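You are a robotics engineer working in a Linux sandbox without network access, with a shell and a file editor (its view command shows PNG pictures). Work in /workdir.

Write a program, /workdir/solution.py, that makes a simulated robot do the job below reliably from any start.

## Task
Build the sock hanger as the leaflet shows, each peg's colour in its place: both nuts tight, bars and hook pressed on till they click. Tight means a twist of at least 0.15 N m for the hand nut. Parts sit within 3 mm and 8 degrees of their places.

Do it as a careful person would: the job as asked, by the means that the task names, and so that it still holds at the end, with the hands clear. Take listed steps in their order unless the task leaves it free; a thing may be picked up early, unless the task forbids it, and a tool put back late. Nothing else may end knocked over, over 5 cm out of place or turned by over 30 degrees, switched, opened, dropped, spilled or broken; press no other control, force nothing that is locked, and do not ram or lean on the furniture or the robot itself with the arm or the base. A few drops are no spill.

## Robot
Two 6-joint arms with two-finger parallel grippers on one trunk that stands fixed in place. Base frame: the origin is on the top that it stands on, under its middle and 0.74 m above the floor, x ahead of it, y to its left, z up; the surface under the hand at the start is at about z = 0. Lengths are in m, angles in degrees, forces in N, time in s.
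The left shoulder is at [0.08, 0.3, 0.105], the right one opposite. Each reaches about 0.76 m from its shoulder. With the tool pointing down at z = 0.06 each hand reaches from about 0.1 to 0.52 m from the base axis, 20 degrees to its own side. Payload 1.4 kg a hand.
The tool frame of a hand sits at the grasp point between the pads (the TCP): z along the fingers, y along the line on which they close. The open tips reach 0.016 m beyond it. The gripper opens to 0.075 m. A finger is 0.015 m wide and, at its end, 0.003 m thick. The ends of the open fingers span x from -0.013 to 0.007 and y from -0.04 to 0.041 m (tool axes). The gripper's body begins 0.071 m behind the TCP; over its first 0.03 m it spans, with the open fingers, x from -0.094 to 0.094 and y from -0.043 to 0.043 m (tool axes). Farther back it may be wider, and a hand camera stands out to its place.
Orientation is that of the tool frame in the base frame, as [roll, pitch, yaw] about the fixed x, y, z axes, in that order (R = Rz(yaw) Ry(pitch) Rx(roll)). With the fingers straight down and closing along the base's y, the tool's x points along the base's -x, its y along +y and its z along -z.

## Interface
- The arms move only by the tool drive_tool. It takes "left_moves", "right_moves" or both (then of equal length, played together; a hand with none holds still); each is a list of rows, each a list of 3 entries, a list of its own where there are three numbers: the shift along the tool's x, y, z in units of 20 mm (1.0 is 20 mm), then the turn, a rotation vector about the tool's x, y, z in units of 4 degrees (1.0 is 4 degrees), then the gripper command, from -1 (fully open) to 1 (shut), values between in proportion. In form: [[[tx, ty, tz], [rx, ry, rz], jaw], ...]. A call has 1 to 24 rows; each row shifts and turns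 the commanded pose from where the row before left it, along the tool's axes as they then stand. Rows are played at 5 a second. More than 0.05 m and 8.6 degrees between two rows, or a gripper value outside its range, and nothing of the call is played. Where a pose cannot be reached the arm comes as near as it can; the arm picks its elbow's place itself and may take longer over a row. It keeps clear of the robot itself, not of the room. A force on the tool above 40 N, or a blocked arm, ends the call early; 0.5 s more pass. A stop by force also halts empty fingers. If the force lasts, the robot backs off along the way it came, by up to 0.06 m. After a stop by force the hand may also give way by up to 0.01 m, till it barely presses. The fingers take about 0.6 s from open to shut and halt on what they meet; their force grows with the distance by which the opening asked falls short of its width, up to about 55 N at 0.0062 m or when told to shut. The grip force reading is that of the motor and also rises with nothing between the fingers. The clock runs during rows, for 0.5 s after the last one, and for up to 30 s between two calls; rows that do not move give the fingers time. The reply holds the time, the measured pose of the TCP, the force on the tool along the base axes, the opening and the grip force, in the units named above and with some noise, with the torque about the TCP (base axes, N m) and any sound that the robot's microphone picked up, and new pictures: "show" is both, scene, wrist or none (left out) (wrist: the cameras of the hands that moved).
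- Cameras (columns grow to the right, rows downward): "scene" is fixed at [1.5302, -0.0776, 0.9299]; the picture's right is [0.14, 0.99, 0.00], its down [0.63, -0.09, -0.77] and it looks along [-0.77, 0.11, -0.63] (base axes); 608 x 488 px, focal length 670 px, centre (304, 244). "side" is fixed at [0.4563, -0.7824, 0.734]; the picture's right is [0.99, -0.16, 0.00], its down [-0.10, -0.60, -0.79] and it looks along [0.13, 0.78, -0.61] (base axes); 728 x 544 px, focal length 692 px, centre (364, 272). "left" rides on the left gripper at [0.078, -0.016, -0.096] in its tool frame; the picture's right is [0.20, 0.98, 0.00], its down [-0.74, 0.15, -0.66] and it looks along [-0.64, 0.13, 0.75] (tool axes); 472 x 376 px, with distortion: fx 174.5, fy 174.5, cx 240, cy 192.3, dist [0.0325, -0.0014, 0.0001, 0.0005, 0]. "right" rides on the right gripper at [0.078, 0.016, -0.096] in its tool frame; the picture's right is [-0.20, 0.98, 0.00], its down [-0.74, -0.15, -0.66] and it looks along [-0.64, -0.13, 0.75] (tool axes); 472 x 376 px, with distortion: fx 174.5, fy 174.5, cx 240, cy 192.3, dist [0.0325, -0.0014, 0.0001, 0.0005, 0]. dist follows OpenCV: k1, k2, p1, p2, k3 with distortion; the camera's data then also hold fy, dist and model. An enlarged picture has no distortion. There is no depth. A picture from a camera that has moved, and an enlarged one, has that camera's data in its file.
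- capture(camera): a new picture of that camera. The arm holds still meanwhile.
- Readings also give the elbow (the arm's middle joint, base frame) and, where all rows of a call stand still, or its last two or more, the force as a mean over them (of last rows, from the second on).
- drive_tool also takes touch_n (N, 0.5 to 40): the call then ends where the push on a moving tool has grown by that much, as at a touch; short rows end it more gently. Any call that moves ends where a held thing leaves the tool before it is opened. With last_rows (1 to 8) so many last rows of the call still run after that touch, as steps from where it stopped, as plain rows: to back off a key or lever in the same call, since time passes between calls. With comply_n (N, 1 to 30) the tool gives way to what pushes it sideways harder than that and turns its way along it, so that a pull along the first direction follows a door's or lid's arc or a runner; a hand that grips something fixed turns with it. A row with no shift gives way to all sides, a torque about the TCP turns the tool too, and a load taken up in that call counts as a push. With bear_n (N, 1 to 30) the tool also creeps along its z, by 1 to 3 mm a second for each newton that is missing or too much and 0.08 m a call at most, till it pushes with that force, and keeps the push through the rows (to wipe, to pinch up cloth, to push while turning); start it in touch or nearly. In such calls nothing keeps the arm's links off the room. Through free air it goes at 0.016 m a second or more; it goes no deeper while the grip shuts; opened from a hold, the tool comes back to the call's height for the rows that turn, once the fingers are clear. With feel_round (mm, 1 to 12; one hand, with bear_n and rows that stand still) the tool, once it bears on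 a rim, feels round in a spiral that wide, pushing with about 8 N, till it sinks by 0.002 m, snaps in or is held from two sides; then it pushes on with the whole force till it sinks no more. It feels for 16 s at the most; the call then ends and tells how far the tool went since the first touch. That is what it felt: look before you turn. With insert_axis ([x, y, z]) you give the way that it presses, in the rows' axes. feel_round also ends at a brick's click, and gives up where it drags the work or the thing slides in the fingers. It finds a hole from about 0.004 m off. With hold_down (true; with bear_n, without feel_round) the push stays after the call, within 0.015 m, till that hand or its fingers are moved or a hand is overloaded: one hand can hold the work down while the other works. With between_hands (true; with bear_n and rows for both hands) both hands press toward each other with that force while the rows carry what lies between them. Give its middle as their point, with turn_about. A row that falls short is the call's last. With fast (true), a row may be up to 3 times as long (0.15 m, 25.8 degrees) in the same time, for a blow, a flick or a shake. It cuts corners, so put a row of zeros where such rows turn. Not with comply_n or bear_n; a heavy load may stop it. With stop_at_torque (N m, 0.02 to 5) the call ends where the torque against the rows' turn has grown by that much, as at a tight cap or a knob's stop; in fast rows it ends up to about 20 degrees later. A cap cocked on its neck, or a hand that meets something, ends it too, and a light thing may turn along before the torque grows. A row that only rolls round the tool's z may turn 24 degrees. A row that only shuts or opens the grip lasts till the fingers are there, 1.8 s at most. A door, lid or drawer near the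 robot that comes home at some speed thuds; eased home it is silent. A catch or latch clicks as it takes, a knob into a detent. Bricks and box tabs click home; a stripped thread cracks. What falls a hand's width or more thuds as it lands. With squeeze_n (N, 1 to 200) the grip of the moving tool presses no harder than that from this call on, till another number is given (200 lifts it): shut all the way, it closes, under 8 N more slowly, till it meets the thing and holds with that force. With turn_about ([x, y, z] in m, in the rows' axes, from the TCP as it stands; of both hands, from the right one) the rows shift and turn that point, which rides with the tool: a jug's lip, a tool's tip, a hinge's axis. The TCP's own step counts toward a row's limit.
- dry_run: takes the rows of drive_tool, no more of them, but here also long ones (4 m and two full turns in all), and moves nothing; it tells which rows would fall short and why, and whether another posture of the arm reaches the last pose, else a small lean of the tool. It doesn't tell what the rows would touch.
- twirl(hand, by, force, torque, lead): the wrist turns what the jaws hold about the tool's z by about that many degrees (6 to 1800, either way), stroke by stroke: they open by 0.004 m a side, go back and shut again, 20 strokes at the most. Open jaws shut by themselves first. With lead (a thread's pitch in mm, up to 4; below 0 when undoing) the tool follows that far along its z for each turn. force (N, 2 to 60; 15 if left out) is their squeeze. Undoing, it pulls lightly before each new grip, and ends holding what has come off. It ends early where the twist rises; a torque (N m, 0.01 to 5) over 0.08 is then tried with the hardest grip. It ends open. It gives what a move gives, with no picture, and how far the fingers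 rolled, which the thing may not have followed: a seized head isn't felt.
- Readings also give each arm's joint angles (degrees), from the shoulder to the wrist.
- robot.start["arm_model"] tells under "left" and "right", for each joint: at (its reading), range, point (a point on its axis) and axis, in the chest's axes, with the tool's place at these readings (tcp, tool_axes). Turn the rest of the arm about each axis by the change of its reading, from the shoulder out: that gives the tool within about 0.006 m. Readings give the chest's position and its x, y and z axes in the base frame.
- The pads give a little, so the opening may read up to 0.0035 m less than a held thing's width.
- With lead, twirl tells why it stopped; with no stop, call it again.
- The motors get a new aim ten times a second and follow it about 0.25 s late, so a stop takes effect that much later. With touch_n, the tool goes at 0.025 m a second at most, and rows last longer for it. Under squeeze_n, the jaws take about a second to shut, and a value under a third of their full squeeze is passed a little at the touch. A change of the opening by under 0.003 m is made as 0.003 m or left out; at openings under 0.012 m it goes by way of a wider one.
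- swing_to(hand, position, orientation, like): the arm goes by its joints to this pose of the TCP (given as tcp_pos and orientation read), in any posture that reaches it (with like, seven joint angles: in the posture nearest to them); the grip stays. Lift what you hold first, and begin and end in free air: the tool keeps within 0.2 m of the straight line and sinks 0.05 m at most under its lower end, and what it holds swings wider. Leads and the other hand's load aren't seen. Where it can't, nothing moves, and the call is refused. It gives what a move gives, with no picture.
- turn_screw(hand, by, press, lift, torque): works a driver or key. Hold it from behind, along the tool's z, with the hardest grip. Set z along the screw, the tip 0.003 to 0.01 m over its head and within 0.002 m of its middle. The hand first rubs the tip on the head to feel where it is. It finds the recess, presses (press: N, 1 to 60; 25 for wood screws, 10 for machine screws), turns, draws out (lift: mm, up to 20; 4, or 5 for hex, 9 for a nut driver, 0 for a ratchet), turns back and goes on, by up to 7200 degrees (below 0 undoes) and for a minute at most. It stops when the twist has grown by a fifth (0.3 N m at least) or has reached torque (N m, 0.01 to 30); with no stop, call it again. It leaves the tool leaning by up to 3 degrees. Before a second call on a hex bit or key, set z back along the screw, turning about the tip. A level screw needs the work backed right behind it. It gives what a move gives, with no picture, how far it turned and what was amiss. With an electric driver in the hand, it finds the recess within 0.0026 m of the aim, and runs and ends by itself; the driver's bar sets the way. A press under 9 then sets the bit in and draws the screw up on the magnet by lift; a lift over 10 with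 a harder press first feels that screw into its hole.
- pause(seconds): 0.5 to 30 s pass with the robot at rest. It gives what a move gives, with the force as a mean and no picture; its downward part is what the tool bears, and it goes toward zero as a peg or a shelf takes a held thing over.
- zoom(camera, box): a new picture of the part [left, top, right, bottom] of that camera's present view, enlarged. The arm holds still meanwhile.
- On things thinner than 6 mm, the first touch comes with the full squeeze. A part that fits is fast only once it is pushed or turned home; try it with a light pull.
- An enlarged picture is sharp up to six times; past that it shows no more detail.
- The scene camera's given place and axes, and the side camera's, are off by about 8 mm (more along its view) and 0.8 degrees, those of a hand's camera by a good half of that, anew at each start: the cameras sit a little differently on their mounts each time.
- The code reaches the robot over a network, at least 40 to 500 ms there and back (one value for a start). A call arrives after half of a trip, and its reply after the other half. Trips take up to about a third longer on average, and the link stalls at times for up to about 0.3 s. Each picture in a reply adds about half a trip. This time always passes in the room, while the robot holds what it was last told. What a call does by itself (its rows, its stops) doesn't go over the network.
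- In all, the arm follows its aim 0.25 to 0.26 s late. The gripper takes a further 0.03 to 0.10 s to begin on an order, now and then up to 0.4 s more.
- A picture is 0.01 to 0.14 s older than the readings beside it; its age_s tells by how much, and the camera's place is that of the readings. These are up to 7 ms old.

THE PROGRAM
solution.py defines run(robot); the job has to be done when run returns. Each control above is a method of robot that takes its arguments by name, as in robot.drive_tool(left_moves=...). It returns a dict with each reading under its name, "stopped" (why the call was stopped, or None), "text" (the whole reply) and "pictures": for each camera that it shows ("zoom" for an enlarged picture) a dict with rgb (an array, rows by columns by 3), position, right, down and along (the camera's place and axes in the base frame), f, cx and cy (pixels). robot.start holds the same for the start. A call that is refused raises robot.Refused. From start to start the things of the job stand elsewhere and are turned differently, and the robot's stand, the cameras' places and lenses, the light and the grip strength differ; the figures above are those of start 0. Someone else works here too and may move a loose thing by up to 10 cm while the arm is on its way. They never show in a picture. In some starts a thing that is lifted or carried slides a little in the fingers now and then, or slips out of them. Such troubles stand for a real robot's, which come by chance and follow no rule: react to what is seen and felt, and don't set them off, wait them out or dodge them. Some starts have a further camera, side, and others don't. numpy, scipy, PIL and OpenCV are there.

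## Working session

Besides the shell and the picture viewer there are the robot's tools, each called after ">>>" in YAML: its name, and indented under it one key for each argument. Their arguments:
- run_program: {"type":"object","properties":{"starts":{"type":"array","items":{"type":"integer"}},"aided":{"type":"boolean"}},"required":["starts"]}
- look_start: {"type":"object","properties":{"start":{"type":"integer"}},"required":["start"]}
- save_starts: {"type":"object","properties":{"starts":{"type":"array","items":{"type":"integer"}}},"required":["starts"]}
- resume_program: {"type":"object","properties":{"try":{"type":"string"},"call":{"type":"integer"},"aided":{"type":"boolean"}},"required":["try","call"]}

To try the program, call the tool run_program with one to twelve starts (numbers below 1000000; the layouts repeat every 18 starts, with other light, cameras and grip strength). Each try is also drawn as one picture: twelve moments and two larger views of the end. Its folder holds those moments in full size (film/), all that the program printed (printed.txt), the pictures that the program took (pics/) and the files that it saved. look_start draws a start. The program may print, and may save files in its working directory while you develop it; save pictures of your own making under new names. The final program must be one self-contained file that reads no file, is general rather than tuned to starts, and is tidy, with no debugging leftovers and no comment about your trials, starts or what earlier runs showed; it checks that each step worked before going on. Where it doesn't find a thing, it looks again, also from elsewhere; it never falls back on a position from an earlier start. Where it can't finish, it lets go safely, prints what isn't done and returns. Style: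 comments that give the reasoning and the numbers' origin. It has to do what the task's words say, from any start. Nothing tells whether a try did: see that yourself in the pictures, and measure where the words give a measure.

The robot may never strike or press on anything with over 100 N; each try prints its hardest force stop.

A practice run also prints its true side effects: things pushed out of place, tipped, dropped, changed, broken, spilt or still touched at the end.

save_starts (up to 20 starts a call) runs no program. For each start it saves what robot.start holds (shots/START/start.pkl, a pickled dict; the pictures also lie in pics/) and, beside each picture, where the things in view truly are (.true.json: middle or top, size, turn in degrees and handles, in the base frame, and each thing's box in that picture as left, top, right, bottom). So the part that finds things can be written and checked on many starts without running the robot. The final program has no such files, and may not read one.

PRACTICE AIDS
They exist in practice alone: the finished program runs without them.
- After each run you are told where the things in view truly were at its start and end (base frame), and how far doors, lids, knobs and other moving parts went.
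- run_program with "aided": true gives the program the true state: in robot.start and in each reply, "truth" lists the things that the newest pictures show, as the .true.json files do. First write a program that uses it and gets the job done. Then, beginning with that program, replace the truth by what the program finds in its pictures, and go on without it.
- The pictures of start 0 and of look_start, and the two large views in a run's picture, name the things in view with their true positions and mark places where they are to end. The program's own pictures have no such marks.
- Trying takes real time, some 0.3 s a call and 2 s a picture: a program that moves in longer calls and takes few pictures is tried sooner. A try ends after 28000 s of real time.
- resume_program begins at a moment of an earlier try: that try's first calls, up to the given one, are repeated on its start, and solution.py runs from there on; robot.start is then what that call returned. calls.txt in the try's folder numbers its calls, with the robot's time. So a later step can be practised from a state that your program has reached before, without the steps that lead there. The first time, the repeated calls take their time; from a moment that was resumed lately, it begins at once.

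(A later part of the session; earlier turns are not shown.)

>>> run_program:
  starts: [0,1,2,3,4,5,6,8,9,10,11,14]

```text
start 0: the program ran to its end; ended at 7 s after 10 calls; force stops 0; side effects: none; picture: runs/038_start0/film.png
truly, at the start (base frame, m): hanging peg middle [0.387, 0.187, 0.055], turned 135.0 degrees; hanging peg middle [0.29, 0.089, 0.055], turned 135.0 degrees; hanging peg middle [0.324, 0.185, 0.055], turned 135.0 degrees; hanging peg middle [0.42, 0.219, 0.055], turned 135.0 degrees; hanging peg middle [0.322, 0.122, 0.055], turned 135.0 degrees; hanging peg middle [0.356, 0.218, 0.055], turned 135.0 degrees; hanging peg middle [0.259, 0.12, 0.055], turned 135.0 degrees; hanging peg middle [0.355, 0.154, 0.055], turned 135.0 degrees; hanging peg middle [0.389, 0.25, 0.055], turned 135.0 degrees; hanging peg middle [0.291, 0.153, 0.055], turned 135.0 degrees; hanger post middle [0.318, 0.269, 0.038], turned -135.0 degrees; cross bar middle [0.761, -0.252, 0.027], turned 135.0 degrees; cross bar middle [0.732, -0.223, 0.027], turned 135.0 degrees; cross bar middle [0.703, -0.194, 0.027], turned 135.0 degrees; cross bar middle [0.674, -0.165, 0.027], turned 135.0 degrees; hand nut middle [0.608, 0.042, 0.019], turned 135.0 degrees
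truly, at the end (base frame, m): hanging peg middle [0.387, 0.187, 0.055], turned 135.0 degrees; hanging peg middle [0.29, 0.089, 0.055], turned 135.0 degrees; hanging peg middle [0.324, 0.185, 0.055], turned 135.0 degrees; hanging peg middle [0.42, 0.219, 0.055], turned 135.0 degrees; hanging peg middle [0.322, 0.122, 0.055], turned 135.0 degrees; hanging peg middle [0.356, 0.218, 0.055], turned 135.0 degrees; hanging peg middle [0.259, 0.12, 0.055], turned 135.0 degrees; hanging peg middle [0.355, 0.154, 0.055], turned 135.0 degrees; hanging peg middle [0.389, 0.25, 0.055], turned 135.0 degrees; hanging peg middle [0.291, 0.153, 0.055], turned 135.0 degrees; hanger post middle [0.318, 0.269, 0.038], turned -135.0 degrees; cross bar middle [0.761, -0.252, 0.027], turned 135.0 degrees; cross bar middle [0.732, -0.223, 0.027], turned 135.0 degrees; cross bar middle [0.703, -0.194, 0.027], turned 135.0 degrees; cross bar middle [0.674, -0.165, 0.027], turned 135.0 degrees; hand nut middle [0.608, 0.042, 0.019], turned 135.0 degrees
[10 5s] leaflet 0.55
[10 5s] Traceback (most recent call last):
  File "solution.py", line 2326, in run
    try: fn(rb)
         ~~^^^^
  File "solution.py", line 2405, in main
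    stages(c)
    ~~~~~~^^^
  File "solution.py", line 2402, in stages
    if n not in skip: t=time.process_time(); f(); checkpoint(c,n); say('cpu',round(time.process_time()-t))
                                             ~^^
  File "solution.py", line 1575, in survey
    left.slide(shift(-0.03, 0, 0.04) @ left.hand.T)
    ~~~~~~~~~~^^^^^^^^^^^^^^^^^^^^^^^^^^^^^^^^^^^^^
  File "solution.py", line 1023, in slide
    raise Trouble(f'out of the {self.side} arm\'s reach')
<run_path>.Trouble: out of the left arm's reach

start 1: the program ran to its end; ended at 223 s after 156 calls; force stops 0; side effects: none; picture: runs/038_start1/film.png
truly, at the start (base frame, m): hanging peg middle [0.387, 0.187, 0.055], turned 135.0 degrees; hanging peg middle [0.29, 0.089, 0.055], turned 135.0 degrees; hanging peg middle [0.324, 0.185, 0.055], turned 135.0 degrees; hanging peg middle [0.42, 0.219, 0.055], turned 135.0 degrees; hanging peg middle [0.322, 0.122, 0.055], turned 135.0 degrees; hanging peg middle [0.356, 0.218, 0.055], turned 135.0 degrees; hanging peg middle [0.259, 0.12, 0.055], turned 135.0 degrees; hanging peg middle [0.355, 0.154, 0.055], turned 135.0 degrees; hanging peg middle [0.389, 0.25, 0.055], turned 135.0 degrees; hanging peg middle [0.291, 0.153, 0.055], turned 135.0 degrees; hanger post middle [0.318, 0.269, 0.038], turned -135.0 degrees; cross bar middle [0.761, -0.252, 0.027], turned 135.0 degrees; cross bar middle [0.732, -0.223, 0.027], turned 135.0 degrees; cross bar middle [0.703, -0.194, 0.027], turned 135.0 degrees; cross bar middle [0.674, -0.165, 0.027], turned 135.0 degrees; hand nut middle [0.608, 0.042, 0.019], turned 135.0 degrees
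truly, at the end (base frame, m): hanging peg middle [0.388, 0.187, 0.055], turned 135.0 degrees; hanging peg middle [0.29, 0.089, 0.055], turned 135.0 degrees; hanging peg middle [0.324, 0.185, 0.055], turned 135.0 degrees; hanging peg middle [0.42, 0.219, 0.055], turned 135.0 degrees; hanging peg middle [0.322, 0.122, 0.055], turned 135.0 degrees; hanging peg middle [0.356, 0.218, 0.055], turned 135.0 degrees; hanging peg middle [0.259, 0.12, 0.055], turned 135.0 degrees; hanging peg middle [0.355, 0.154, 0.055], turned 135.0 degrees; hanging peg middle [0.389, 0.25, 0.055], turned 135.0 degrees; hanging peg middle [0.291, 0.153, 0.055], turned 135.0 degrees; hanger post middle [0.318, 0.269, 0.038], turned -135.0 degrees; cross bar middle [0.761, -0.252, 0.027], turned 135.0 degrees; cross bar middle [0.573, -0.064, 0.096], turned 135.0 degrees; cross bar middle [0.46, 0.049, 0.096], turned 135.0 degrees; cross bar middle [0.421, 0.089, 0.096], turned 135.0 degrees; hand nut middle [0.608, 0.042, 0.019], turned 135.0 degrees
[156 222s] bar [-0.03  0.12  1.23 -0.3   1.41 -0.16] spine [ 0.24  0.23  0.04  0.35  0.03 -0.07]
[156 222s] Traceback (most recent call last):
  File "solution.py", line 2326, in run
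    try: fn(rb)
         ~~^^^^
  File "solution.py", line 2405, in main
    stages(c)
    ~~~~~~^^^
  File "solution.py", line 2402, in stages
    if n not in skip: t=time.process_time(); f(); checkpoint(c,n); say('cpu',round(time.process_time()-t))
                                             ~^^
  File "solution.py", line 2193, in put_bars
    self.bars = [self.bring(self.named('bar', self.tray), stations(self.spine, places(x, 0, 0), TENON_HEIGHT, [3]))
                 ~~~~~~~~~~^^^^^^^^^^^^^^^^^^^^^^^^^^^^^^^^^^^^^^^^^^^^^^^^^^^^^^^^^^^^^^^^^^^^^^^^^^^^^^^^^^^^^^^^
  File "solution.py", line 1976, in bring
    raise Trouble(f'neither arm can take the {name} to its place')
<run_path>.Trouble: neither arm can take the bar to its place

start 2: the program ran to its end; ended at 1331 s after 905 calls; force stops 0; side effects: none; picture: runs/038_start2/film.png
truly, at the start (base frame, m): hanging peg middle [0.387, 0.187, 0.055], turned 135.0 degrees; hanging peg middle [0.29, 0.089, 0.055], turned 135.0 degrees; hanging peg middle [0.324, 0.185, 0.055], turned 135.0 degrees; hanging peg middle [0.42, 0.219, 0.055], turned 135.0 degrees; hanging peg middle [0.322, 0.122, 0.055], turned 135.0 degrees; hanging peg middle [0.356, 0.218, 0.055], turned 135.0 degrees; hanging peg middle [0.259, 0.12, 0.055], turned 135.0 degrees; hanging peg middle [0.355, 0.154, 0.055], turned 135.0 degrees; hanging peg middle [0.389, 0.25, 0.055], turned 135.0 degrees; hanging peg middle [0.291, 0.153, 0.055], turned 135.0 degrees; hanger post middle [0.318, 0.269, 0.038], turned -135.0 degrees; cross bar middle [0.761, -0.252, 0.027], turned 135.0 degrees; cross bar middle [0.732, -0.223, 0.027], turned 135.0 degrees; cross bar middle [0.703, -0.194, 0.027], turned 135.0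 degrees; cross bar middle [0.674, -0.165, 0.027], turned 135.0 degrees; hand nut middle [0.608, 0.042, 0.019], turned 135.0 degrees
truly, at the end (base frame, m): hanging peg middle [0.358, 0.028, 0.081], turned 135.0 degrees; hanging peg middle [0.547, -0.163, 0.081], turned 134.0 degrees; hanging peg middle [0.665, -0.048, 0.081], turned 134.0 degrees; hanging peg middle [0.475, 0.145, 0.081], turned 135.0 degrees; hanging peg middle [0.509, -0.124, 0.081], turned 134.0 degrees; hanging peg middle [0.515, 0.104, 0.081], turned 134.0 degrees; hanging peg middle [0.626, -0.009, 0.081], turned 134.0 degrees; hanging peg middle [0.396, -0.01, 0.081], turned 134.0 degrees; hanging peg middle [0.392, 0.111, 0.067], turned 135.0 degrees; hanging peg middle [0.63, -0.131, 0.067], turned 135.0 degrees; hanger post middle [0.511, -0.009, 0.117], turned 135.0 degrees; cross bar middle [0.606, -0.106, 0.095], turned 134.0 degrees; cross bar middle [0.567, -0.066, 0.095], turned 134.0 degrees; cross bar middle [0.455, 0.048, 0.095], turned 134.0 degrees; cross bar middle [0.416, 0.087, 0.095], turned 135.0 degrees; hand nut middle [0.484, 0.018, 0.106], turned 122.0 degrees
[905 1331s] checkpoint end
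[905 1331s] cpu 0

start 3: the program ran to its end; ended at 1444 s after 1088 calls; force stops 0; side effects: none; picture: runs/038_start3/film.png
truly, at the start (base frame, m): hanging peg middle [0.387, 0.187, 0.055], turned 135.0 degrees; hanging peg middle [0.29, 0.089, 0.055], turned 135.0 degrees; hanging peg middle [0.324, 0.185, 0.055], turned 135.0 degrees; hanging peg middle [0.42, 0.219, 0.055], turned 135.0 degrees; hanging peg middle [0.322, 0.122, 0.055], turned 135.0 degrees; hanging peg middle [0.356, 0.218, 0.055], turned 135.0 degrees; hanging peg middle [0.259, 0.12, 0.055], turned 135.0 degrees; hanging peg middle [0.355, 0.154, 0.055], turned 135.0 degrees; hanging peg middle [0.389, 0.25, 0.055], turned 135.0 degrees; hanging peg middle [0.291, 0.153, 0.055], turned 135.0 degrees; hanger post middle [0.318, 0.269, 0.038], turned -135.0 degrees; cross bar middle [0.761, -0.252, 0.027], turned 135.0 degrees; cross bar middle [0.732, -0.223, 0.027], turned 135.0 degrees; cross bar middle [0.703, -0.194, 0.027], turned 135.0 degrees; cross bar middle [0.674, -0.165, 0.027], turned 135.0 degrees; hand nut middle [0.608, 0.042, 0.019], turned 135.0 degrees
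truly, at the end (base frame, m): hanging peg middle [0.359, 0.027, 0.081], turned 134.0 degrees; hanging peg middle [0.665, -0.054, 0.081], turned 134.0 degrees; hanging peg middle [0.546, -0.167, 0.081], turned 134.0 degrees; hanging peg middle [0.477, 0.141, 0.081], turned 134.0 degrees; hanging peg middle [0.508, -0.127, 0.081], turned 134.0 degrees; hanging peg middle [0.515, 0.102, 0.081], turned 134.0 degrees; hanging peg middle [0.626, -0.014, 0.081], turned 134.0 degrees; hanging peg middle [0.397, -0.013, 0.081], turned 134.0 degrees; hanging peg middle [0.394, 0.109, 0.066], turned 134.0 degrees; hanging peg middle [0.63, -0.136, 0.066], turned 134.0 degrees; hanger post middle [0.512, -0.013, 0.117], turned 134.0 degrees; cross bar middle [0.605, -0.111, 0.095], turned 134.0 degrees; cross bar middle [0.567, -0.071, 0.095], turned 134.0 degrees; cross bar middle [0.456, 0.044, 0.095], turned 134.0 degrees; cross bar middle [0.418, 0.084, 0.095], turned 134.0 degrees; hand nut middle [0.485, 0.014, 0.106], turned 143.0 degrees
the red slipped from the fingers
[1088 1443s] hook [ 0.12  0.23  0.12 -0.73  0.46  1.35] spine [-0.26 -0.53 -0.01  0.81 -0.13  0.05]
[1088 1443s] Traceback (most recent call last):
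  File "solution.py", line 2326, in run
    try: fn(rb)
         ~~^^^^
  File "solution.py", line 2405, in main
    stages(c)
    ~~~~~~^^^
  File "solution.py", line 2402, in stages
    if n not in skip: t=time.process_time(); f(); checkpoint(c,n); say('cpu',round(time.process_time()-t))
                                             ~^^
  File "solution.py", line 2264, in put_hook
    self.press_home({self.arms[0]: self.bring(self.named('hook', self.tray), ends)})
    ~~~~~~~~~~~~~~~^^^^^^^^^^^^^^^^^^^^^^^^^^^^^^^^^^^^^^^^^^^^^^^^^^^^^^^^^^^^^^^^^
  File "solution.py", line 2210, in press_home
    raise Trouble('no click was heard')
<run_path>.Trouble: no click was heard

start 4: the program ran to its end; ended at 1091 s after 697 calls; force stops 1, the hardest at 40 N; side effects: none; picture: runs/038_start4/film.png
truly, at the start (base frame, m): hanging peg middle [0.387, 0.187, 0.055], turned 135.0 degrees; hanging peg middle [0.29, 0.089, 0.055], turned 135.0 degrees; hanging peg middle [0.324, 0.185, 0.055], turned 135.0 degrees; hanging peg middle [0.42, 0.219, 0.055], turned 135.0 degrees; hanging peg middle [0.322, 0.122, 0.055], turned 135.0 degrees; hanging peg middle [0.356, 0.218, 0.055], turned 135.0 degrees; hanging peg middle [0.259, 0.12, 0.055], turned 135.0 degrees; hanging peg middle [0.355, 0.154, 0.055], turned 135.0 degrees; hanging peg middle [0.389, 0.25, 0.055], turned 135.0 degrees; hanging peg middle [0.291, 0.153, 0.055], turned 135.0 degrees; hanger post middle [0.318, 0.269, 0.038], turned -135.0 degrees; cross bar middle [0.761, -0.252, 0.027], turned 135.0 degrees; cross bar middle [0.732, -0.223, 0.027], turned 135.0 degrees; cross bar middle [0.703, -0.194, 0.027], turned 135.0 degrees; cross bar middle [0.674, -0.165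, 0.027], turned 135.0 degrees; hand nut middle [0.608, 0.042, 0.019], turned 135.0 degrees
truly, at the end (base frame, m): hanging peg middle [0.357, 0.153, 0.055], turned 138.0 degrees; hanging peg middle [0.638, -0.041, 0.014], turned 44.0 degrees; hanging peg middle [0.293, 0.148, 0.055], turned 138.0 degrees; hanging peg middle [0.387, 0.188, 0.055], turned 138.0 degrees; hanging peg middle [0.296, 0.085, 0.055], turned 139.0 degrees; hanging peg middle [0.324, 0.182, 0.055], turned 138.0 degrees; hanging peg middle [0.233, 0.08, 0.055], turned 138.0 degrees; hanging peg middle [0.327, 0.119, 0.055], turned 138.0 degrees; hanging peg middle [0.355, 0.216, 0.055], turned 138.0 degrees; hanging peg middle [0.263, 0.114, 0.055], turned 138.0 degrees; hanger post middle [0.496, -0.032, 0.117], turned 138.0 degrees; cross bar middle [0.596, -0.122, 0.095], turned 138.0 degrees; cross bar middle [0.555, -0.086, 0.095], turned 138.0 degrees; cross bar middle [0.436, 0.021, 0.095], turned 138.0 degrees; cross bar middle [0.395, 0.057, 0.095], turned 138.0 degrees; hand nut middle [0.467, -0.007, 0.106], turned 152.0 degrees
the jaws did not close on the blue
[697 1091s] locate blue 0.88 [109.42  89.64  14.15 -63.44  72.54  72.28]
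[697 1091s]     try: fn(rb)
         ~~^^^^
  File "solution.py", line 2405, in main
    stages(c)
    ~~~~~~^^^
  File "solution.py", line 2402, in stages
    if n not in skip: t=time.process_time(); f(); checkpoint(c,n); say('cpu',round(time.process_time()-t))
                                             ~^^
  File "solution.py", line 2273, in <lambda>
    ('blue', lambda: self.put_pegs(0)), ('yellow', lambda: self.put_pegs(1)),
                     ~~~~~~~~~~~~~^^^
  File "solution.py", line 2260, in put_pegs
    self.bring(self.named(self.colours[group], self.tray), stations(base, goals, PEG_LENGTH, (4, 11, 18, 25)))
    ~~~~~~~~~~^^^^^^^^^^^^^^^^^^^^^^^^^^^^^^^^^^^^^^^^^^^^^^^^^^^^^^^^^^^^^^^^^^^^^^^^^^^^^^^^^^^^^^^^^^^^^^^^
  File "solution.py", line 1976, in bring
    raise Trouble(f'neither arm can take the {name} to its place')
<run_path>.Trouble: neither arm can take the blue to its place

start 5: the program ran to its end; ended at 331 s after 295 calls; force stops 0; side effects: none; picture: runs/038_start5/film.png
truly, at the start (base frame, m): hanging peg middle [0.387, 0.187, 0.055], turned 135.0 degrees; hanging peg middle [0.29, 0.089, 0.055], turned 135.0 degrees; hanging peg middle [0.324, 0.185, 0.055], turned 135.0 degrees; hanging peg middle [0.42, 0.219, 0.055], turned 135.0 degrees; hanging peg middle [0.322, 0.122, 0.055], turned 135.0 degrees; hanging peg middle [0.356, 0.218, 0.055], turned 135.0 degrees; hanging peg middle [0.259, 0.12, 0.055], turned 135.0 degrees; hanging peg middle [0.355, 0.154, 0.055], turned 135.0 degrees; hanging peg middle [0.389, 0.25, 0.055], turned 135.0 degrees; hanging peg middle [0.291, 0.153, 0.055], turned 135.0 degrees; hanger post middle [0.318, 0.269, 0.038], turned -135.0 degrees; cross bar middle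 [0.761, -0.252, 0.027], turned 135.0 degrees; cross bar middle [0.732, -0.223, 0.027], turned 135.0 degrees; cross bar middle [0.703, -0.194, 0.027], turned 135.0 degrees; cross bar middle [0.674, -0.165, 0.027], turned 135.0 degrees; hand nut middle [0.608, 0.042, 0.019], turned 135.0 degrees
truly, at the end (base frame, m): hanging peg middle [0.388, 0.187, 0.055], turned 135.0 degrees; hanging peg middle [0.29, 0.089, 0.055], turned 135.0 degrees; hanging peg middle [0.324, 0.185, 0.055], turned 135.0 degrees; hanging peg middle [0.42, 0.219, 0.055], turned 135.0 degrees; hanging peg middle [0.322, 0.122, 0.055], turned 135.0 degrees; hanging peg middle [0.356, 0.218, 0.055], turned 135.0 degrees; hanging peg middle [0.259, 0.12, 0.055], turned 135.0 degrees; hanging peg middle [0.355, 0.154, 0.055], turned 135.0 degrees; hanging peg middle [0.389, 0.25, 0.055], turned 135.0 degrees; hanging peg middle [0.291, 0.153, 0.055], turned 135.0 degrees; hanger post middle [0.318, 0.269, 0.038], turned -135.0 degrees; cross bar middle [0.761, -0.252, 0.027], turned 135.0 degrees; cross bar middle [0.732, -0.223, 0.027], turned 135.0 degrees; cross bar middle [0.703, -0.194, 0.027], turned 135.0 degrees; cross bar middle [0.677, -0.17, 0.027], turned 134.0 degrees; hand nut middle [0.608, 0.042, 0.019], turned 135.0 degrees
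the bar is not seen in the hand
the bar is not seen in the hand
the bar is not seen in the hand
the bar is not seen in the hand
the bar is not seen in the hand
the bar is not seen in the hand
the bar is not seen in the hand
the bar is not seen in the hand
the bar is not seen in the hand
the bar is not seen in the hand
[295 330s] bar [ 0.9  -0.31 -0.   -0.    0.   -0.21] spine [ 0.  0. -0.  0.  0.  0.]
[295 330s] Traceback (most recent call last):
  File "solution.py", line 2326, in run
    try: fn(rb)
         ~~^^^^
  File "solution.py", line 2405, in main
    stages(c)
    ~~~~~~^^^
  File "solution.py", line 2402, in stages
    if n not in skip: t=time.process_time(); f(); checkpoint(c,n); say('cpu',round(time.process_time()-t))
                                             ~^^
  File "solution.py", line 2193, in put_bars
    self.bars = [self.bring(self.named('bar', self.tray), stations(self.spine, places(x, 0, 0), TENON_HEIGHT, [3]))
                 ~~~~~~~~~~^^^^^^^^^^^^^^^^^^^^^^^^^^^^^^^^^^^^^^^^^^^^^^^^^^^^^^^^^^^^^^^^^^^^^^^^^^^^^^^^^^^^^^^^
  File "solution.py", line 1992, in bring
    raise Trouble(f'the {name} did not get to its place')
<run_path>.Trouble: the bar did not get to its place

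start 6: the program ran to its end; ended at 1202 s after 754 calls; force stops 0; side effects: none; picture: runs/038_start6/film.png
truly, at the start (base frame, m): hanging peg middle [0.387, 0.187, 0.055], turned 135.0 degrees; hanging peg middle [0.29, 0.089, 0.055], turned 135.0 degrees; hanging peg middle [0.324, 0.185, 0.055], turned 135.0 degrees; hanging peg middle [0.42, 0.219, 0.055], turned 135.0 degrees; hanging peg middle [0.322, 0.122, 0.055], turned 135.0 degrees; hanging peg middle [0.356, 0.218, 0.055], turned 135.0 degrees; hanging peg middle [0.259, 0.12, 0.055], turned 135.0 degrees; hanging peg middle [0.355, 0.154, 0.055], turned 135.0 degrees; hanging peg middle [0.389, 0.25, 0.055], turned 135.0 degrees; hanging peg middle [0.291, 0.153, 0.055], turned 135.0 degrees; hanger post middle [0.318, 0.269, 0.038], turned -135.0 degrees; cross bar middle [0.761, -0.252, 0.027], turned 135.0 degrees; cross bar middle [0.732, -0.223, 0.027], turned 135.0 degrees; cross bar middle [0.703, -0.194, 0.027], turned 135.0 degrees; cross bar middle [0.674, -0.165, 0.027], turned 135.0 degrees; hand nut middle [0.608, 0.042, 0.019], turned 135.0 degrees
truly, at the end (base frame, m): hanging peg middle [0.54, -0.007, 0.081], turned 135.0 degrees; hanging peg middle [0.848, -0.082, 0.081], turned 134.0 degrees; hanging peg middle [0.731, -0.198, 0.081], turned 135.0 degrees; hanging peg middle [0.656, 0.109, 0.081], turned 135.0 degrees; hanging peg middle [0.499, 0.085, 0.055], turned 135.0 degrees; hanging peg middle [0.534, 0.18, 0.055], turned 134.0 degrees; hanging peg middle [0.642, -0.049, 0.014], turned 93.0 degrees; hanging peg middle [0.532, 0.118, 0.055], turned 135.0 degrees; hanging peg middle [0.566, 0.212, 0.055], turned 135.0 degrees;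 hanging peg middle [0.468, 0.117, 0.055], turned 135.0 degrees; hanger post middle [0.693, -0.045, 0.117], turned 134.0 degrees; cross bar middle [0.789, -0.14, 0.095], turned 134.0 degrees; cross bar middle [0.75, -0.101, 0.095], turned 134.0 degrees; cross bar middle [0.637, 0.012, 0.095], turned 135.0 degrees; cross bar middle [0.598, 0.051, 0.095], turned 135.0 degrees; hand nut middle [0.667, -0.018, 0.106], turned 154.0 degrees
the yellow is not where it was left
[754 1201s] locate yellow 0.78 [-76.47  54.08  67.8   -0.    -0.   127.9 ]
[754 1201s] solution.py", line 2405, in main
    stages(c)
    ~~~~~~^^^
  File "solution.py", line 2402, in stages
    if n not in skip: t=time.process_time(); f(); checkpoint(c,n); say('cpu',round(time.process_time()-t))
                                             ~^^
  File "solution.py", line 2273, in <lambda>
    ('blue', lambda: self.put_pegs(0)), ('yellow', lambda: self.put_pegs(1)),
                                                           ~~~~~~~~~~~~~^^^
  File "solution.py", line 2260, in put_pegs
    self.bring(self.named(self.colours[group], self.tray), stations(base, goals, PEG_LENGTH, (4, 11, 18, 25)))
    ~~~~~~~~~~^^^^^^^^^^^^^^^^^^^^^^^^^^^^^^^^^^^^^^^^^^^^^^^^^^^^^^^^^^^^^^^^^^^^^^^^^^^^^^^^^^^^^^^^^^^^^^^^
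  File "solution.py", line 1976, in bring
    raise Trouble(f'neither arm can take the {name} to its place')
<run_path>.Trouble: neither arm can take the yellow to its place

start 8: the program ran to its end; ended at 892 s after 650 calls; force stops 0; side effects: none; picture: runs/038_start8/film.png
truly, at the start (base frame, m): hanging peg middle [0.387, 0.187, 0.055], turned 135.0 degrees; hanging peg middle [0.29, 0.089, 0.055], turned 135.0 degrees; hanging peg middle [0.324, 0.185, 0.055], turned 135.0 degrees; hanging peg middle [0.42, 0.219, 0.055], turned 135.0 degrees; hanging peg middle [0.322, 0.122, 0.055], turned 135.0 degrees; hanging peg middle [0.356, 0.218, 0.055], turned 135.0 degrees; hanging peg middle [0.259, 0.12, 0.055], turned 135.0 degrees; hanging peg middle [0.355, 0.154, 0.055], turned 135.0 degrees; hanging peg middle [0.389, 0.25, 0.055], turned 135.0 degrees; hanging peg middle [0.291, 0.153, 0.055], turned 135.0 degrees; hanger post middle [0.318, 0.269, 0.038], turned -135.0 degrees; cross bar middle [0.761, -0.252, 0.027], turned 135.0 degrees; cross bar middle [0.732, -0.223, 0.027], turned 135.0 degrees; cross bar middle [0.703, -0.194, 0.027], turned 135.0 degrees; cross bar middle [0.674, -0.165, 0.027], turned 135.0 degrees; hand nut middle [0.608, 0.042, 0.019], turned 135.0 degrees
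truly, at the end (base frame, m): hanging peg middle [0.387, 0.187, 0.055], turned 135.0 degrees; hanging peg middle [0.29, 0.089, 0.055], turned 135.0 degrees; hanging peg middle [0.324, 0.185, 0.055], turned 135.0 degrees; hanging peg middle [0.42, 0.219, 0.055], turned 135.0 degrees; hanging peg middle [0.323, 0.121, 0.055], turned 135.0 degrees; hanging peg middle [0.356, 0.218, 0.055], turned 135.0 degrees; hanging peg middle [0.259, 0.12, 0.055], turned 135.0 degrees; hanging peg middle [0.355, 0.154, 0.055], turned 135.0 degrees; hanging peg middle [0.389, 0.25, 0.055], turned 135.0 degrees; hanging peg middle [0.292, 0.152, 0.055], turned 135.0 degrees; hanger post middle [0.516, -0.008, 0.117], turned 135.0 degrees; cross bar middle [0.611, -0.104, 0.095], turned 135.0 degrees; cross bar middle [0.572, -0.065, 0.095], turned 135.0 degrees; cross bar middle [0.46, 0.049, 0.095], turned 135.0 degrees; cross bar middle [0.421, 0.088, 0.095], turned 135.0 degrees; hand nut middle [0.489, 0.019, 0.112], turned 176.0 degrees
the nut did not go in
[650 892s] nut [ 0.27  0.61  6.21  0.1  -0.72 -0.11] spine [ 0.58 -1.05  0.72  0.7  -0.1  -0.14]
[650 892s] 
  File "solution.py", line 2405, in main
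    stages(c)
    ~~~~~~^^^
  File "solution.py", line 2402, in stages
    if n not in skip: t=time.process_time(); f(); checkpoint(c,n); say('cpu',round(time.process_time()-t))
                                             ~^^
  File "solution.py", line 2272, in <lambda>
    ('bars', self.press_bars), ('post', self.put_post), ('nut1', lambda: self.put_nut(1)), ('nut2', lambda: self.put_nut(-1)),
                                                                                                            ~~~~~~~~~~~~^^^^
  File "solution.py", line 2232, in put_nut
    self.travel(arm, shift(z=0.025) @ stud() @ stroke[0], NUT_OPENING)
    ~~~~~~~~~~~^^^^^^^^^^^^^^^^^^^^^^^^^^^^^^^^^^^^^^^^^^^^^^^^^^^^^^^
  File "solution.py", line 1187, in travel
    raise Trouble(f'out of the {arm.side} arm\'s reach')
<run_path>.Trouble: out of the left arm's reach

start 9: the program ran to its end; ended at 1130 s after 947 calls; force stops 0; side effects: none; picture: runs/038_start9/film.png
truly, at the start (base frame, m): hanging peg middle [0.388, 0.187, 0.055], turned 135.0 degrees; hanging peg middle [0.29, 0.089, 0.055], turned 135.0 degrees; hanging peg middle [0.324, 0.186, 0.055], turned 135.0 degrees; hanging peg middle [0.42, 0.219, 0.055], turned 135.0 degrees; hanging peg middle [0.323, 0.122, 0.055], turned 135.0 degrees; hanging peg middle [0.357, 0.218, 0.055], turned 135.0 degrees; hanging peg middle [0.259, 0.121, 0.055], turned 135.0 degrees; hanging peg middle [0.355, 0.154, 0.055], turned 135.0 degrees; hanging peg middle [0.389, 0.251, 0.055], turned 135.0 degrees; hanging peg middle [0.292, 0.153, 0.055], turned 135.0 degrees; hanger post middle [0.319, 0.269, 0.038], turned -135.0 degrees; cross bar middle [0.761, -0.252, 0.027], turned 135.0 degrees;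 cross bar middle [0.732, -0.223, 0.027], turned 135.0 degrees; cross bar middle [0.703, -0.194, 0.027], turned 135.0 degrees; cross bar middle [0.674, -0.165, 0.027], turned 135.0 degrees; hand nut middle [0.608, 0.043, 0.019], turned 135.0 degrees
truly, at the end (base frame, m): hanging peg middle [0.388, 0.187, 0.055], turned 135.0 degrees; hanging peg middle [0.29, 0.09, 0.055], turned 135.0 degrees; hanging peg middle [0.324, 0.186, 0.055], turned 135.0 degrees; hanging peg middle [0.42, 0.22, 0.055], turned 135.0 degrees; hanging peg middle [0.323, 0.122, 0.055], turned 135.0 degrees; hanging peg middle [0.357, 0.218, 0.055], turned 135.0 degrees; hanging peg middle [0.259, 0.121, 0.055], turned 135.0 degrees; hanging peg middle [0.355, 0.155, 0.055], turned 135.0 degrees; hanging peg middle [0.389, 0.251, 0.055], turned 135.0 degrees; hanging peg middle [0.292, 0.154, 0.055], turned 135.0 degrees; hanger post middle [0.318, 0.269, 0.038], turned -135.0 degrees; cross bar middle [0.76, -0.252, 0.027], turned 135.0 degrees; cross bar middle [0.593, -0.09, 0.096], turned -149.0 degrees; cross bar middle [0.461, 0.05, 0.096], turned 135.0 degrees; cross bar middle [0.422, 0.089, 0.096], turned 136.0 degrees; hand nut middle [0.608, 0.042, 0.019], turned 135.0 degrees
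the bar is not where it was
the bar did not go in
the bar did not go in
the bar did not go in
the bar did not go in
the bar did not go in
the bar did not go in
the bar did not go in
the bar did not go in
[947 1128s] bar [-0.36  1.53 -0.   -0.   -0.    0.93] spine [ 1.02  0.71  0.73  0.34  0.14 -0.01]
[947 1128s] Traceback (most recent call last):
  File "solution.py", line 2326, in run
    try: fn(rb)
         ~~^^^^
  File "solution.py", line 2405, in main
    stages(c)
    ~~~~~~^^^
  File "solution.py", line 2402, in stages
    if n not in skip: t=time.process_time(); f(); checkpoint(c,n); say('cpu',round(time.process_time()-t))
                                             ~^^
  File "solution.py", line 2193, in put_bars
    self.bars = [self.bring(self.named('bar', self.tray), stations(self.spine, places(x, 0, 0), TENON_HEIGHT, [3]))
                 ~~~~~~~~~~^^^^^^^^^^^^^^^^^^^^^^^^^^^^^^^^^^^^^^^^^^^^^^^^^^^^^^^^^^^^^^^^^^^^^^^^^^^^^^^^^^^^^^^^
  File "solution.py", line 1992, in bring
    raise Trouble(f'the {name} did not get to its place')
<run_path>.Trouble: the bar did not get to its place

start 10: the program ran to its end; ended at 246 s after 277 calls; force stops 0; side effects: pa bar1 is still touched; picture: runs/038_start10/film.png
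truly, at the start (base frame, m): hanging peg middle [0.387, 0.187, 0.055], turned 135.0 degrees; hanging peg middle [0.29, 0.089, 0.055], turned 135.0 degrees; hanging peg middle [0.324, 0.185, 0.055], turned 135.0 degrees; hanging peg middle [0.42, 0.219, 0.055], turned 135.0 degrees; hanging peg middle [0.323, 0.121, 0.055], turned 135.0 degrees; hanging peg middle [0.356, 0.218, 0.055], turned 135.0 degrees; hanging peg middle [0.259, 0.12, 0.055], turned 135.0 degrees; hanging peg middle [0.355, 0.154, 0.055], turned 135.0 degrees; hanging peg middle [0.389, 0.25, 0.055], turned 135.0 degrees; hanging peg middle [0.292, 0.152, 0.055], turned 135.0 degrees; hanger post middle [0.318, 0.269, 0.038], turned -135.0 degrees; cross bar middle [0.761, -0.252, 0.027], turned 135.0 degrees; cross bar middle [0.732, -0.223, 0.027], turned 135.0 degrees; cross bar middle [0.703, -0.194, 0.027], turned 135.0 degrees; cross bar middle [0.674, -0.165, 0.027], turned 135.0 degrees; hand nut middle [0.608, 0.042, 0.019], turned 135.0 degrees
truly, at the end (base frame, m): hanging peg middle [0.387, 0.187, 0.055], turned 135.0 degrees; hanging peg middle [0.29, 0.089, 0.055], turned 135.0 degrees; hanging peg middle [0.324, 0.185, 0.055], turned 135.0 degrees; hanging peg middle [0.42, 0.219, 0.055], turned 135.0 degrees; hanging peg middle [0.323, 0.121, 0.055], turned 135.0 degrees; hanging peg middle [0.356, 0.218, 0.055], turned 135.0 degrees; hanging peg middle [0.259, 0.12, 0.055], turned 135.0 degrees; hanging peg middle [0.355, 0.154, 0.055], turned 135.0 degrees; hanging peg middle [0.389, 0.25, 0.055], turned 135.0 degrees; hanging peg middle [0.292, 0.152, 0.055], turned 135.0 degrees; hanger post middle [0.318, 0.269, 0.038], turned -135.0 degrees; cross bar middle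 [0.61, -0.102, 0.125], turned 135.0 degrees; cross bar middle [0.572, -0.063, 0.096], turned 135.0 degrees; cross bar middle [0.459, 0.05, 0.096], turned 135.0 degrees; cross bar middle [0.42, 0.089, 0.096], turned 135.0 degrees; hand nut middle [0.608, 0.042, 0.019], turned 135.0 degrees
the bar did not go in
out of the right arm's reach
[276 245s] TROUBLE the bar did not go in
[277 246s]  call last):
  File "solution.py", line 2326, in run
    try: fn(rb)
         ~~^^^^
  File "solution.py", line 2405, in main
    stages(c)
    ~~~~~~^^^
  File "solution.py", line 2402, in stages
    if n not in skip: t=time.process_time(); f(); checkpoint(c,n); say('cpu',round(time.process_time()-t))
                                             ~^^
  File "solution.py", line 2193, in put_bars
    self.bars = [self.bring(self.named('bar', self.tray), stations(self.spine, places(x, 0, 0), TENON_HEIGHT, [3]))
                 ~~~~~~~~~~^^^^^^^^^^^^^^^^^^^^^^^^^^^^^^^^^^^^^^^^^^^^^^^^^^^^^^^^^^^^^^^^^^^^^^^^^^^^^^^^^^^^^^^^
  File "solution.py", line 1986, in bring
    part = self.recover(arm, hold, start, ends)
  File "solution.py", line 1964, in recover
    raise Trouble(f'the {part.name} can neither be placed nor put back')
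<run_path>.Trouble: the bar can neither be placed nor put back

start 11: the program ran to its end; ended at 1492 s after 1010 calls; force stops 0; side effects: none; picture: runs/038_start11/film.png
truly, at the start (base frame, m): hanging peg middle [0.388, 0.187, 0.055], turned 135.0 degrees; hanging peg middle [0.29, 0.089, 0.055], turned 135.0 degrees; hanging peg middle [0.324, 0.185, 0.055], turned 135.0 degrees; hanging peg middle [0.42, 0.219, 0.055], turned 135.0 degrees; hanging peg middle [0.322, 0.122, 0.055], turned 135.0 degrees; hanging peg middle [0.356, 0.218, 0.055], turned 135.0 degrees; hanging peg middle [0.259, 0.12, 0.055], turned 135.0 degrees; hanging peg middle [0.355, 0.154, 0.055], turned 135.0 degrees; hanging peg middle [0.389, 0.25, 0.055], turned 135.0 degrees; hanging peg middle [0.291, 0.153, 0.055], turned 135.0 degrees; hanger post middle [0.318, 0.269, 0.038], turned -135.0 degrees; cross bar middle [0.761, -0.252, 0.027], turned 135.0 degrees; cross bar middle [0.732, -0.223, 0.027], turned 135.0 degrees; cross bar middle [0.703, -0.194, 0.027], turned 135.0 degrees; cross bar middle [0.674, -0.165, 0.027], turned 135.0 degrees; hand nut middle [0.608, 0.042, 0.019], turned 135.0 degrees
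truly, at the end (base frame, m): hanging peg middle [0.355, 0.03, 0.081], turned 134.0 degrees; hanging peg middle [0.546, -0.161, 0.081], turned 134.0 degrees; hanging peg middle [0.662, -0.046, 0.081], turned 135.0 degrees; hanging peg middle [0.472, 0.146, 0.081], turned 135.0 degrees; hanging peg middle [0.506, -0.122, 0.081], turned 135.0 degrees; hanging peg middle [0.51, 0.107, 0.081], turned 135.0 degrees; hanging peg middle [0.623, -0.007, 0.081], turned 135.0 degrees; hanging peg middle [0.394, -0.009, 0.081], turned 135.0 degrees; hanging peg middle [0.389, 0.113, 0.067], turned 135.0 degrees; hanging peg middle [0.629, -0.128, 0.067], turned 135.0 degrees; hanger post middle [0.509, -0.008, 0.117], turned 135.0 degrees; cross bar middle [0.604, -0.104, 0.095], turned 135.0 degrees; cross bar middle [0.565, -0.064, 0.095], turned 135.0 degrees; cross bar middle [0.452, 0.049, 0.095], turned 135.0 degrees; cross bar middle [0.413, 0.088, 0.095], turned 135.0 degrees; hand nut middle [0.482, 0.019, 0.106], turned 154.0 degrees
the right arm was stopped while pressing
[1010 1492s] checkpoint end
[1010 1492s] cpu 0

start 14: the program ran to its end; ended at 69 s after 50 calls; force stops 0; side effects: none; picture: runs/038_start14/film.png
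truly, at the start (base frame, m): hanging peg middle [0.388, 0.186, 0.055], turned 135.0 degrees; hanging peg middle [0.29, 0.089, 0.055], turned 135.0 degrees; hanging peg middle [0.324, 0.185, 0.055], turned 135.0 degrees; hanging peg middle [0.42, 0.219, 0.055], turned 135.0 degrees; hanging peg middle [0.323, 0.121, 0.055], turned 135.0 degrees; hanging peg middle [0.357, 0.217, 0.055], turned 135.0 degrees; hanging peg middle [0.259, 0.12, 0.055], turned 135.0 degrees; hanging peg middle [0.355, 0.154, 0.055], turned 135.0 degrees; hanging peg middle [0.389, 0.25, 0.055], turned 135.0 degrees; hanging peg middle [0.292, 0.152, 0.055], turned 135.0 degrees; hanger post middle [0.318, 0.269, 0.038], turned -135.0 degrees; cross bar middle [0.761, -0.252, 0.027], turned 135.0 degrees; cross bar middle [0.732, -0.223, 0.027], turned 135.0 degrees; cross bar middle [0.703, -0.194, 0.027], turned 135.0 degrees; cross bar middle [0.674, -0.165, 0.027], turned 135.0 degrees; hand nut middle [0.608, 0.042, 0.019], turned 135.0 degrees
truly, at the end (base frame, m): hanging peg middle [0.388, 0.186, 0.055], turned 135.0 degrees; hanging peg middle [0.29, 0.089, 0.055], turned 135.0 degrees; hanging peg middle [0.324, 0.185, 0.055], turned 135.0 degrees; hanging peg middle [0.42, 0.219, 0.055], turned 135.0 degrees; hanging peg middle [0.323, 0.121, 0.055], turned 135.0 degrees; hanging peg middle [0.357, 0.217, 0.055], turned 135.0 degrees; hanging peg middle [0.259, 0.12, 0.055], turned 135.0 degrees; hanging peg middle [0.355, 0.154, 0.055], turned 135.0 degrees; hanging peg middle [0.389, 0.25, 0.055], turned 135.0 degrees; hanging peg middle [0.292, 0.152, 0.055], turned 135.0 degrees; hanger post middle [0.318, 0.269, 0.038], turned -135.0 degrees; cross bar middle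 [0.761, -0.252, 0.027], turned 135.0 degrees; cross bar middle [0.732, -0.223, 0.027], turned 135.0 degrees; cross bar middle [0.703, -0.194, 0.027], turned 135.0 degrees; cross bar middle [0.674, -0.165, 0.027], turned 135.0 degrees; hand nut middle [0.608, 0.042, 0.019], turned 135.0 degrees
the left arm would not move (it found no way there; nothing moved)
the left arm would not move (it found no way there; nothing moved)
[47 68s] TROUBLE the left arm would not move (it found no way there; nothing moved)
[47 68s] t(y=0.085) for a, x, y in ((11, 0.152, 0.568), (15, 0.15, 0.575))])
                        ~~~~~~~~~~~~~~~~~^^^^^^^^^^^^^^^^^^^^^^^^^^^^^^^^^^^^^^^^^^^^^^^^^^^^^^^^^^^^^^^^^^^^^^^^^^^^^^^^^^^^^^^^^^^^^^^^^^^^^^^^^^^^^^^^^^^^^^^^^^^^^^^^^^^^^^^^^^^^^^^^^^^
  File "solution.py", line 2143, in move_leaflet
    self.put_down(arm)
    ~~~~~~~~~~~~~^^^^^
  File "solution.py", line 2160, in put_down
    self.back_off(arm, 0.04)
    ~~~~~~~~~~~~~^^^^^^^^^^^
  File "solution.py", line 1949, in back_off
    arm.set_jaws(max(opening, arm.width))
    ~~~~~~~~~~~~^^^^^^^^^^^^^^^^^^^^^^^^^
  File "solution.py", line 1029, in set_jaws
    self.swing(self.aim_for(self.q))
    ~~~~~~~~~~^^^^^^^^^^^^^^^^^^^^^^
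  File "solution.py", line 931, in swing
    raise Trouble(f'the {self.side} arm would not move ({refusal})')
<run_path>.Trouble: the left arm would not move (it found no way there; nothing moved)
```

```bash
cd /workdir
cat dev/tr.sh; grep -nE "STOPPED|TROUBLE|\] tray \[|checkpoint" runs/038_start6/trace.txt | cut -c1-170 | head -50;  grep -nE "STOPPED|TROUBLE|\] tray \[|checkpoint" runs/038_start4/trace.txt | cut -c1-170 | head -50
```

```text
#!/bin/bash
# tr.sh RUN [grep -v pattern] : trace without fit lines
grep -v "\] fit " /workdir/runs/$1*/trace.txt | grep -v -E "${2:-zzzz}" | cut -c1-${3:-170}
144:[30 32s] checkpoint ready
147:[31 32s] checkpoint read
159:[54 91s] checkpoint parked
168:[71 115s] checkpoint staged
216:[162 213s] checkpoint loose
272:[227 281s] tray [-0.23 -0.26 -0.    0.   -0.    0.04]
305:[265 320s] tray [ 0.18 -0.01 -0.    0.   -0.   -0.  ]
337:[302 357s] tray [ 0.59  0.15 -0.    0.    0.   -0.03]
340:[304 357s] checkpoint bars
357:[332 391s] checkpoint post
421:[510 753s] STOPPED drive_tool stopped in row 11 (right hand): the torque grew by the amount asked; the commanded pose is now the measured one
425:[516 761s] STOPPED drive_tool stopped in row 3 (right hand): the torque grew by the amount asked; the commanded pose is now the measured one
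428:[522 766s] tray [ 0.86 -0.74 -0.   -0.    0.   -0.33]
429:[522 766s] checkpoint nut1
467:[620 1016s] STOPPED drive_tool stopped in row 18 (left hand): the torque grew by the amount asked; the commanded pose is now the measured one
471:[626 1025s] STOPPED drive_tool stopped in row 3 (left hand): the torque grew by the amount asked; the commanded pose is now the measured one
474:[632 1030s] tray [-2.24 -0.97 -0.   -0.    0.   -0.15]
475:[632 1030s] checkpoint nut2
525:[719 1136s] checkpoint blue
539:[741 1166s] TROUBLE the yellow is not where it was left
782:    if n not in skip: t=time.process_time(); f(); checkpoint(c,n); say('cpu',round(time.process_time()-t))
144:[30 32s] checkpoint ready
147:[31 32s] checkpoint read
159:[54 90s] checkpoint parked
168:[70 112s] checkpoint staged
225:[170 212s] checkpoint loose
268:[220 264s] tray [-0.42 -1.01 -0.   -0.   -0.    0.01]
293:[250 294s] tray [ 0.1  -0.46 -0.    0.   -0.   -0.04]
311:[272 315s] tray [-0.54 -0.56 -0.    0.   -0.01  0.06]
314:[274 315s] checkpoint bars
328:[298 345s] checkpoint post
396:[480 708s] STOPPED drive_tool stopped in row 11 (right hand): the torque grew by the amount asked; the commanded pose is now the measured one
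400:[486 716s] STOPPED drive_tool stopped in row 3 (right hand): the torque grew by the amount asked; the commanded pose is now the measured one
403:[492 720s] tray [ 0.08 -1.88 -0.    0.   -0.   -0.28]
404:[492 720s] checkpoint nut1
461:[619 992s] STOPPED drive_tool stopped in row 10 (left hand): the torque grew by the amount asked; the commanded pose is now the measured one
465:[625 1000s] STOPPED drive_tool stopped in row 3 (left hand): the torque grew by the amount asked; the commanded pose is now the measured one
468:[631 1004s] tray [-0.35 -0.39  0.   -0.    0.   -0.23]
469:[631 1004s] checkpoint nut2
492:[668 1042s] STOPPED drive_tool stopped in row 6 (right hand): the force on the tool passed its limit at 40 N (the readings are from after the stop); the commanded pos
501:[684 1056s] TROUBLE the jaws did not close on the blue
746:    if n not in skip: t=time.process_time(); f(); checkpoint(c,n); say('cpu',round(time.process_time()-t))
```

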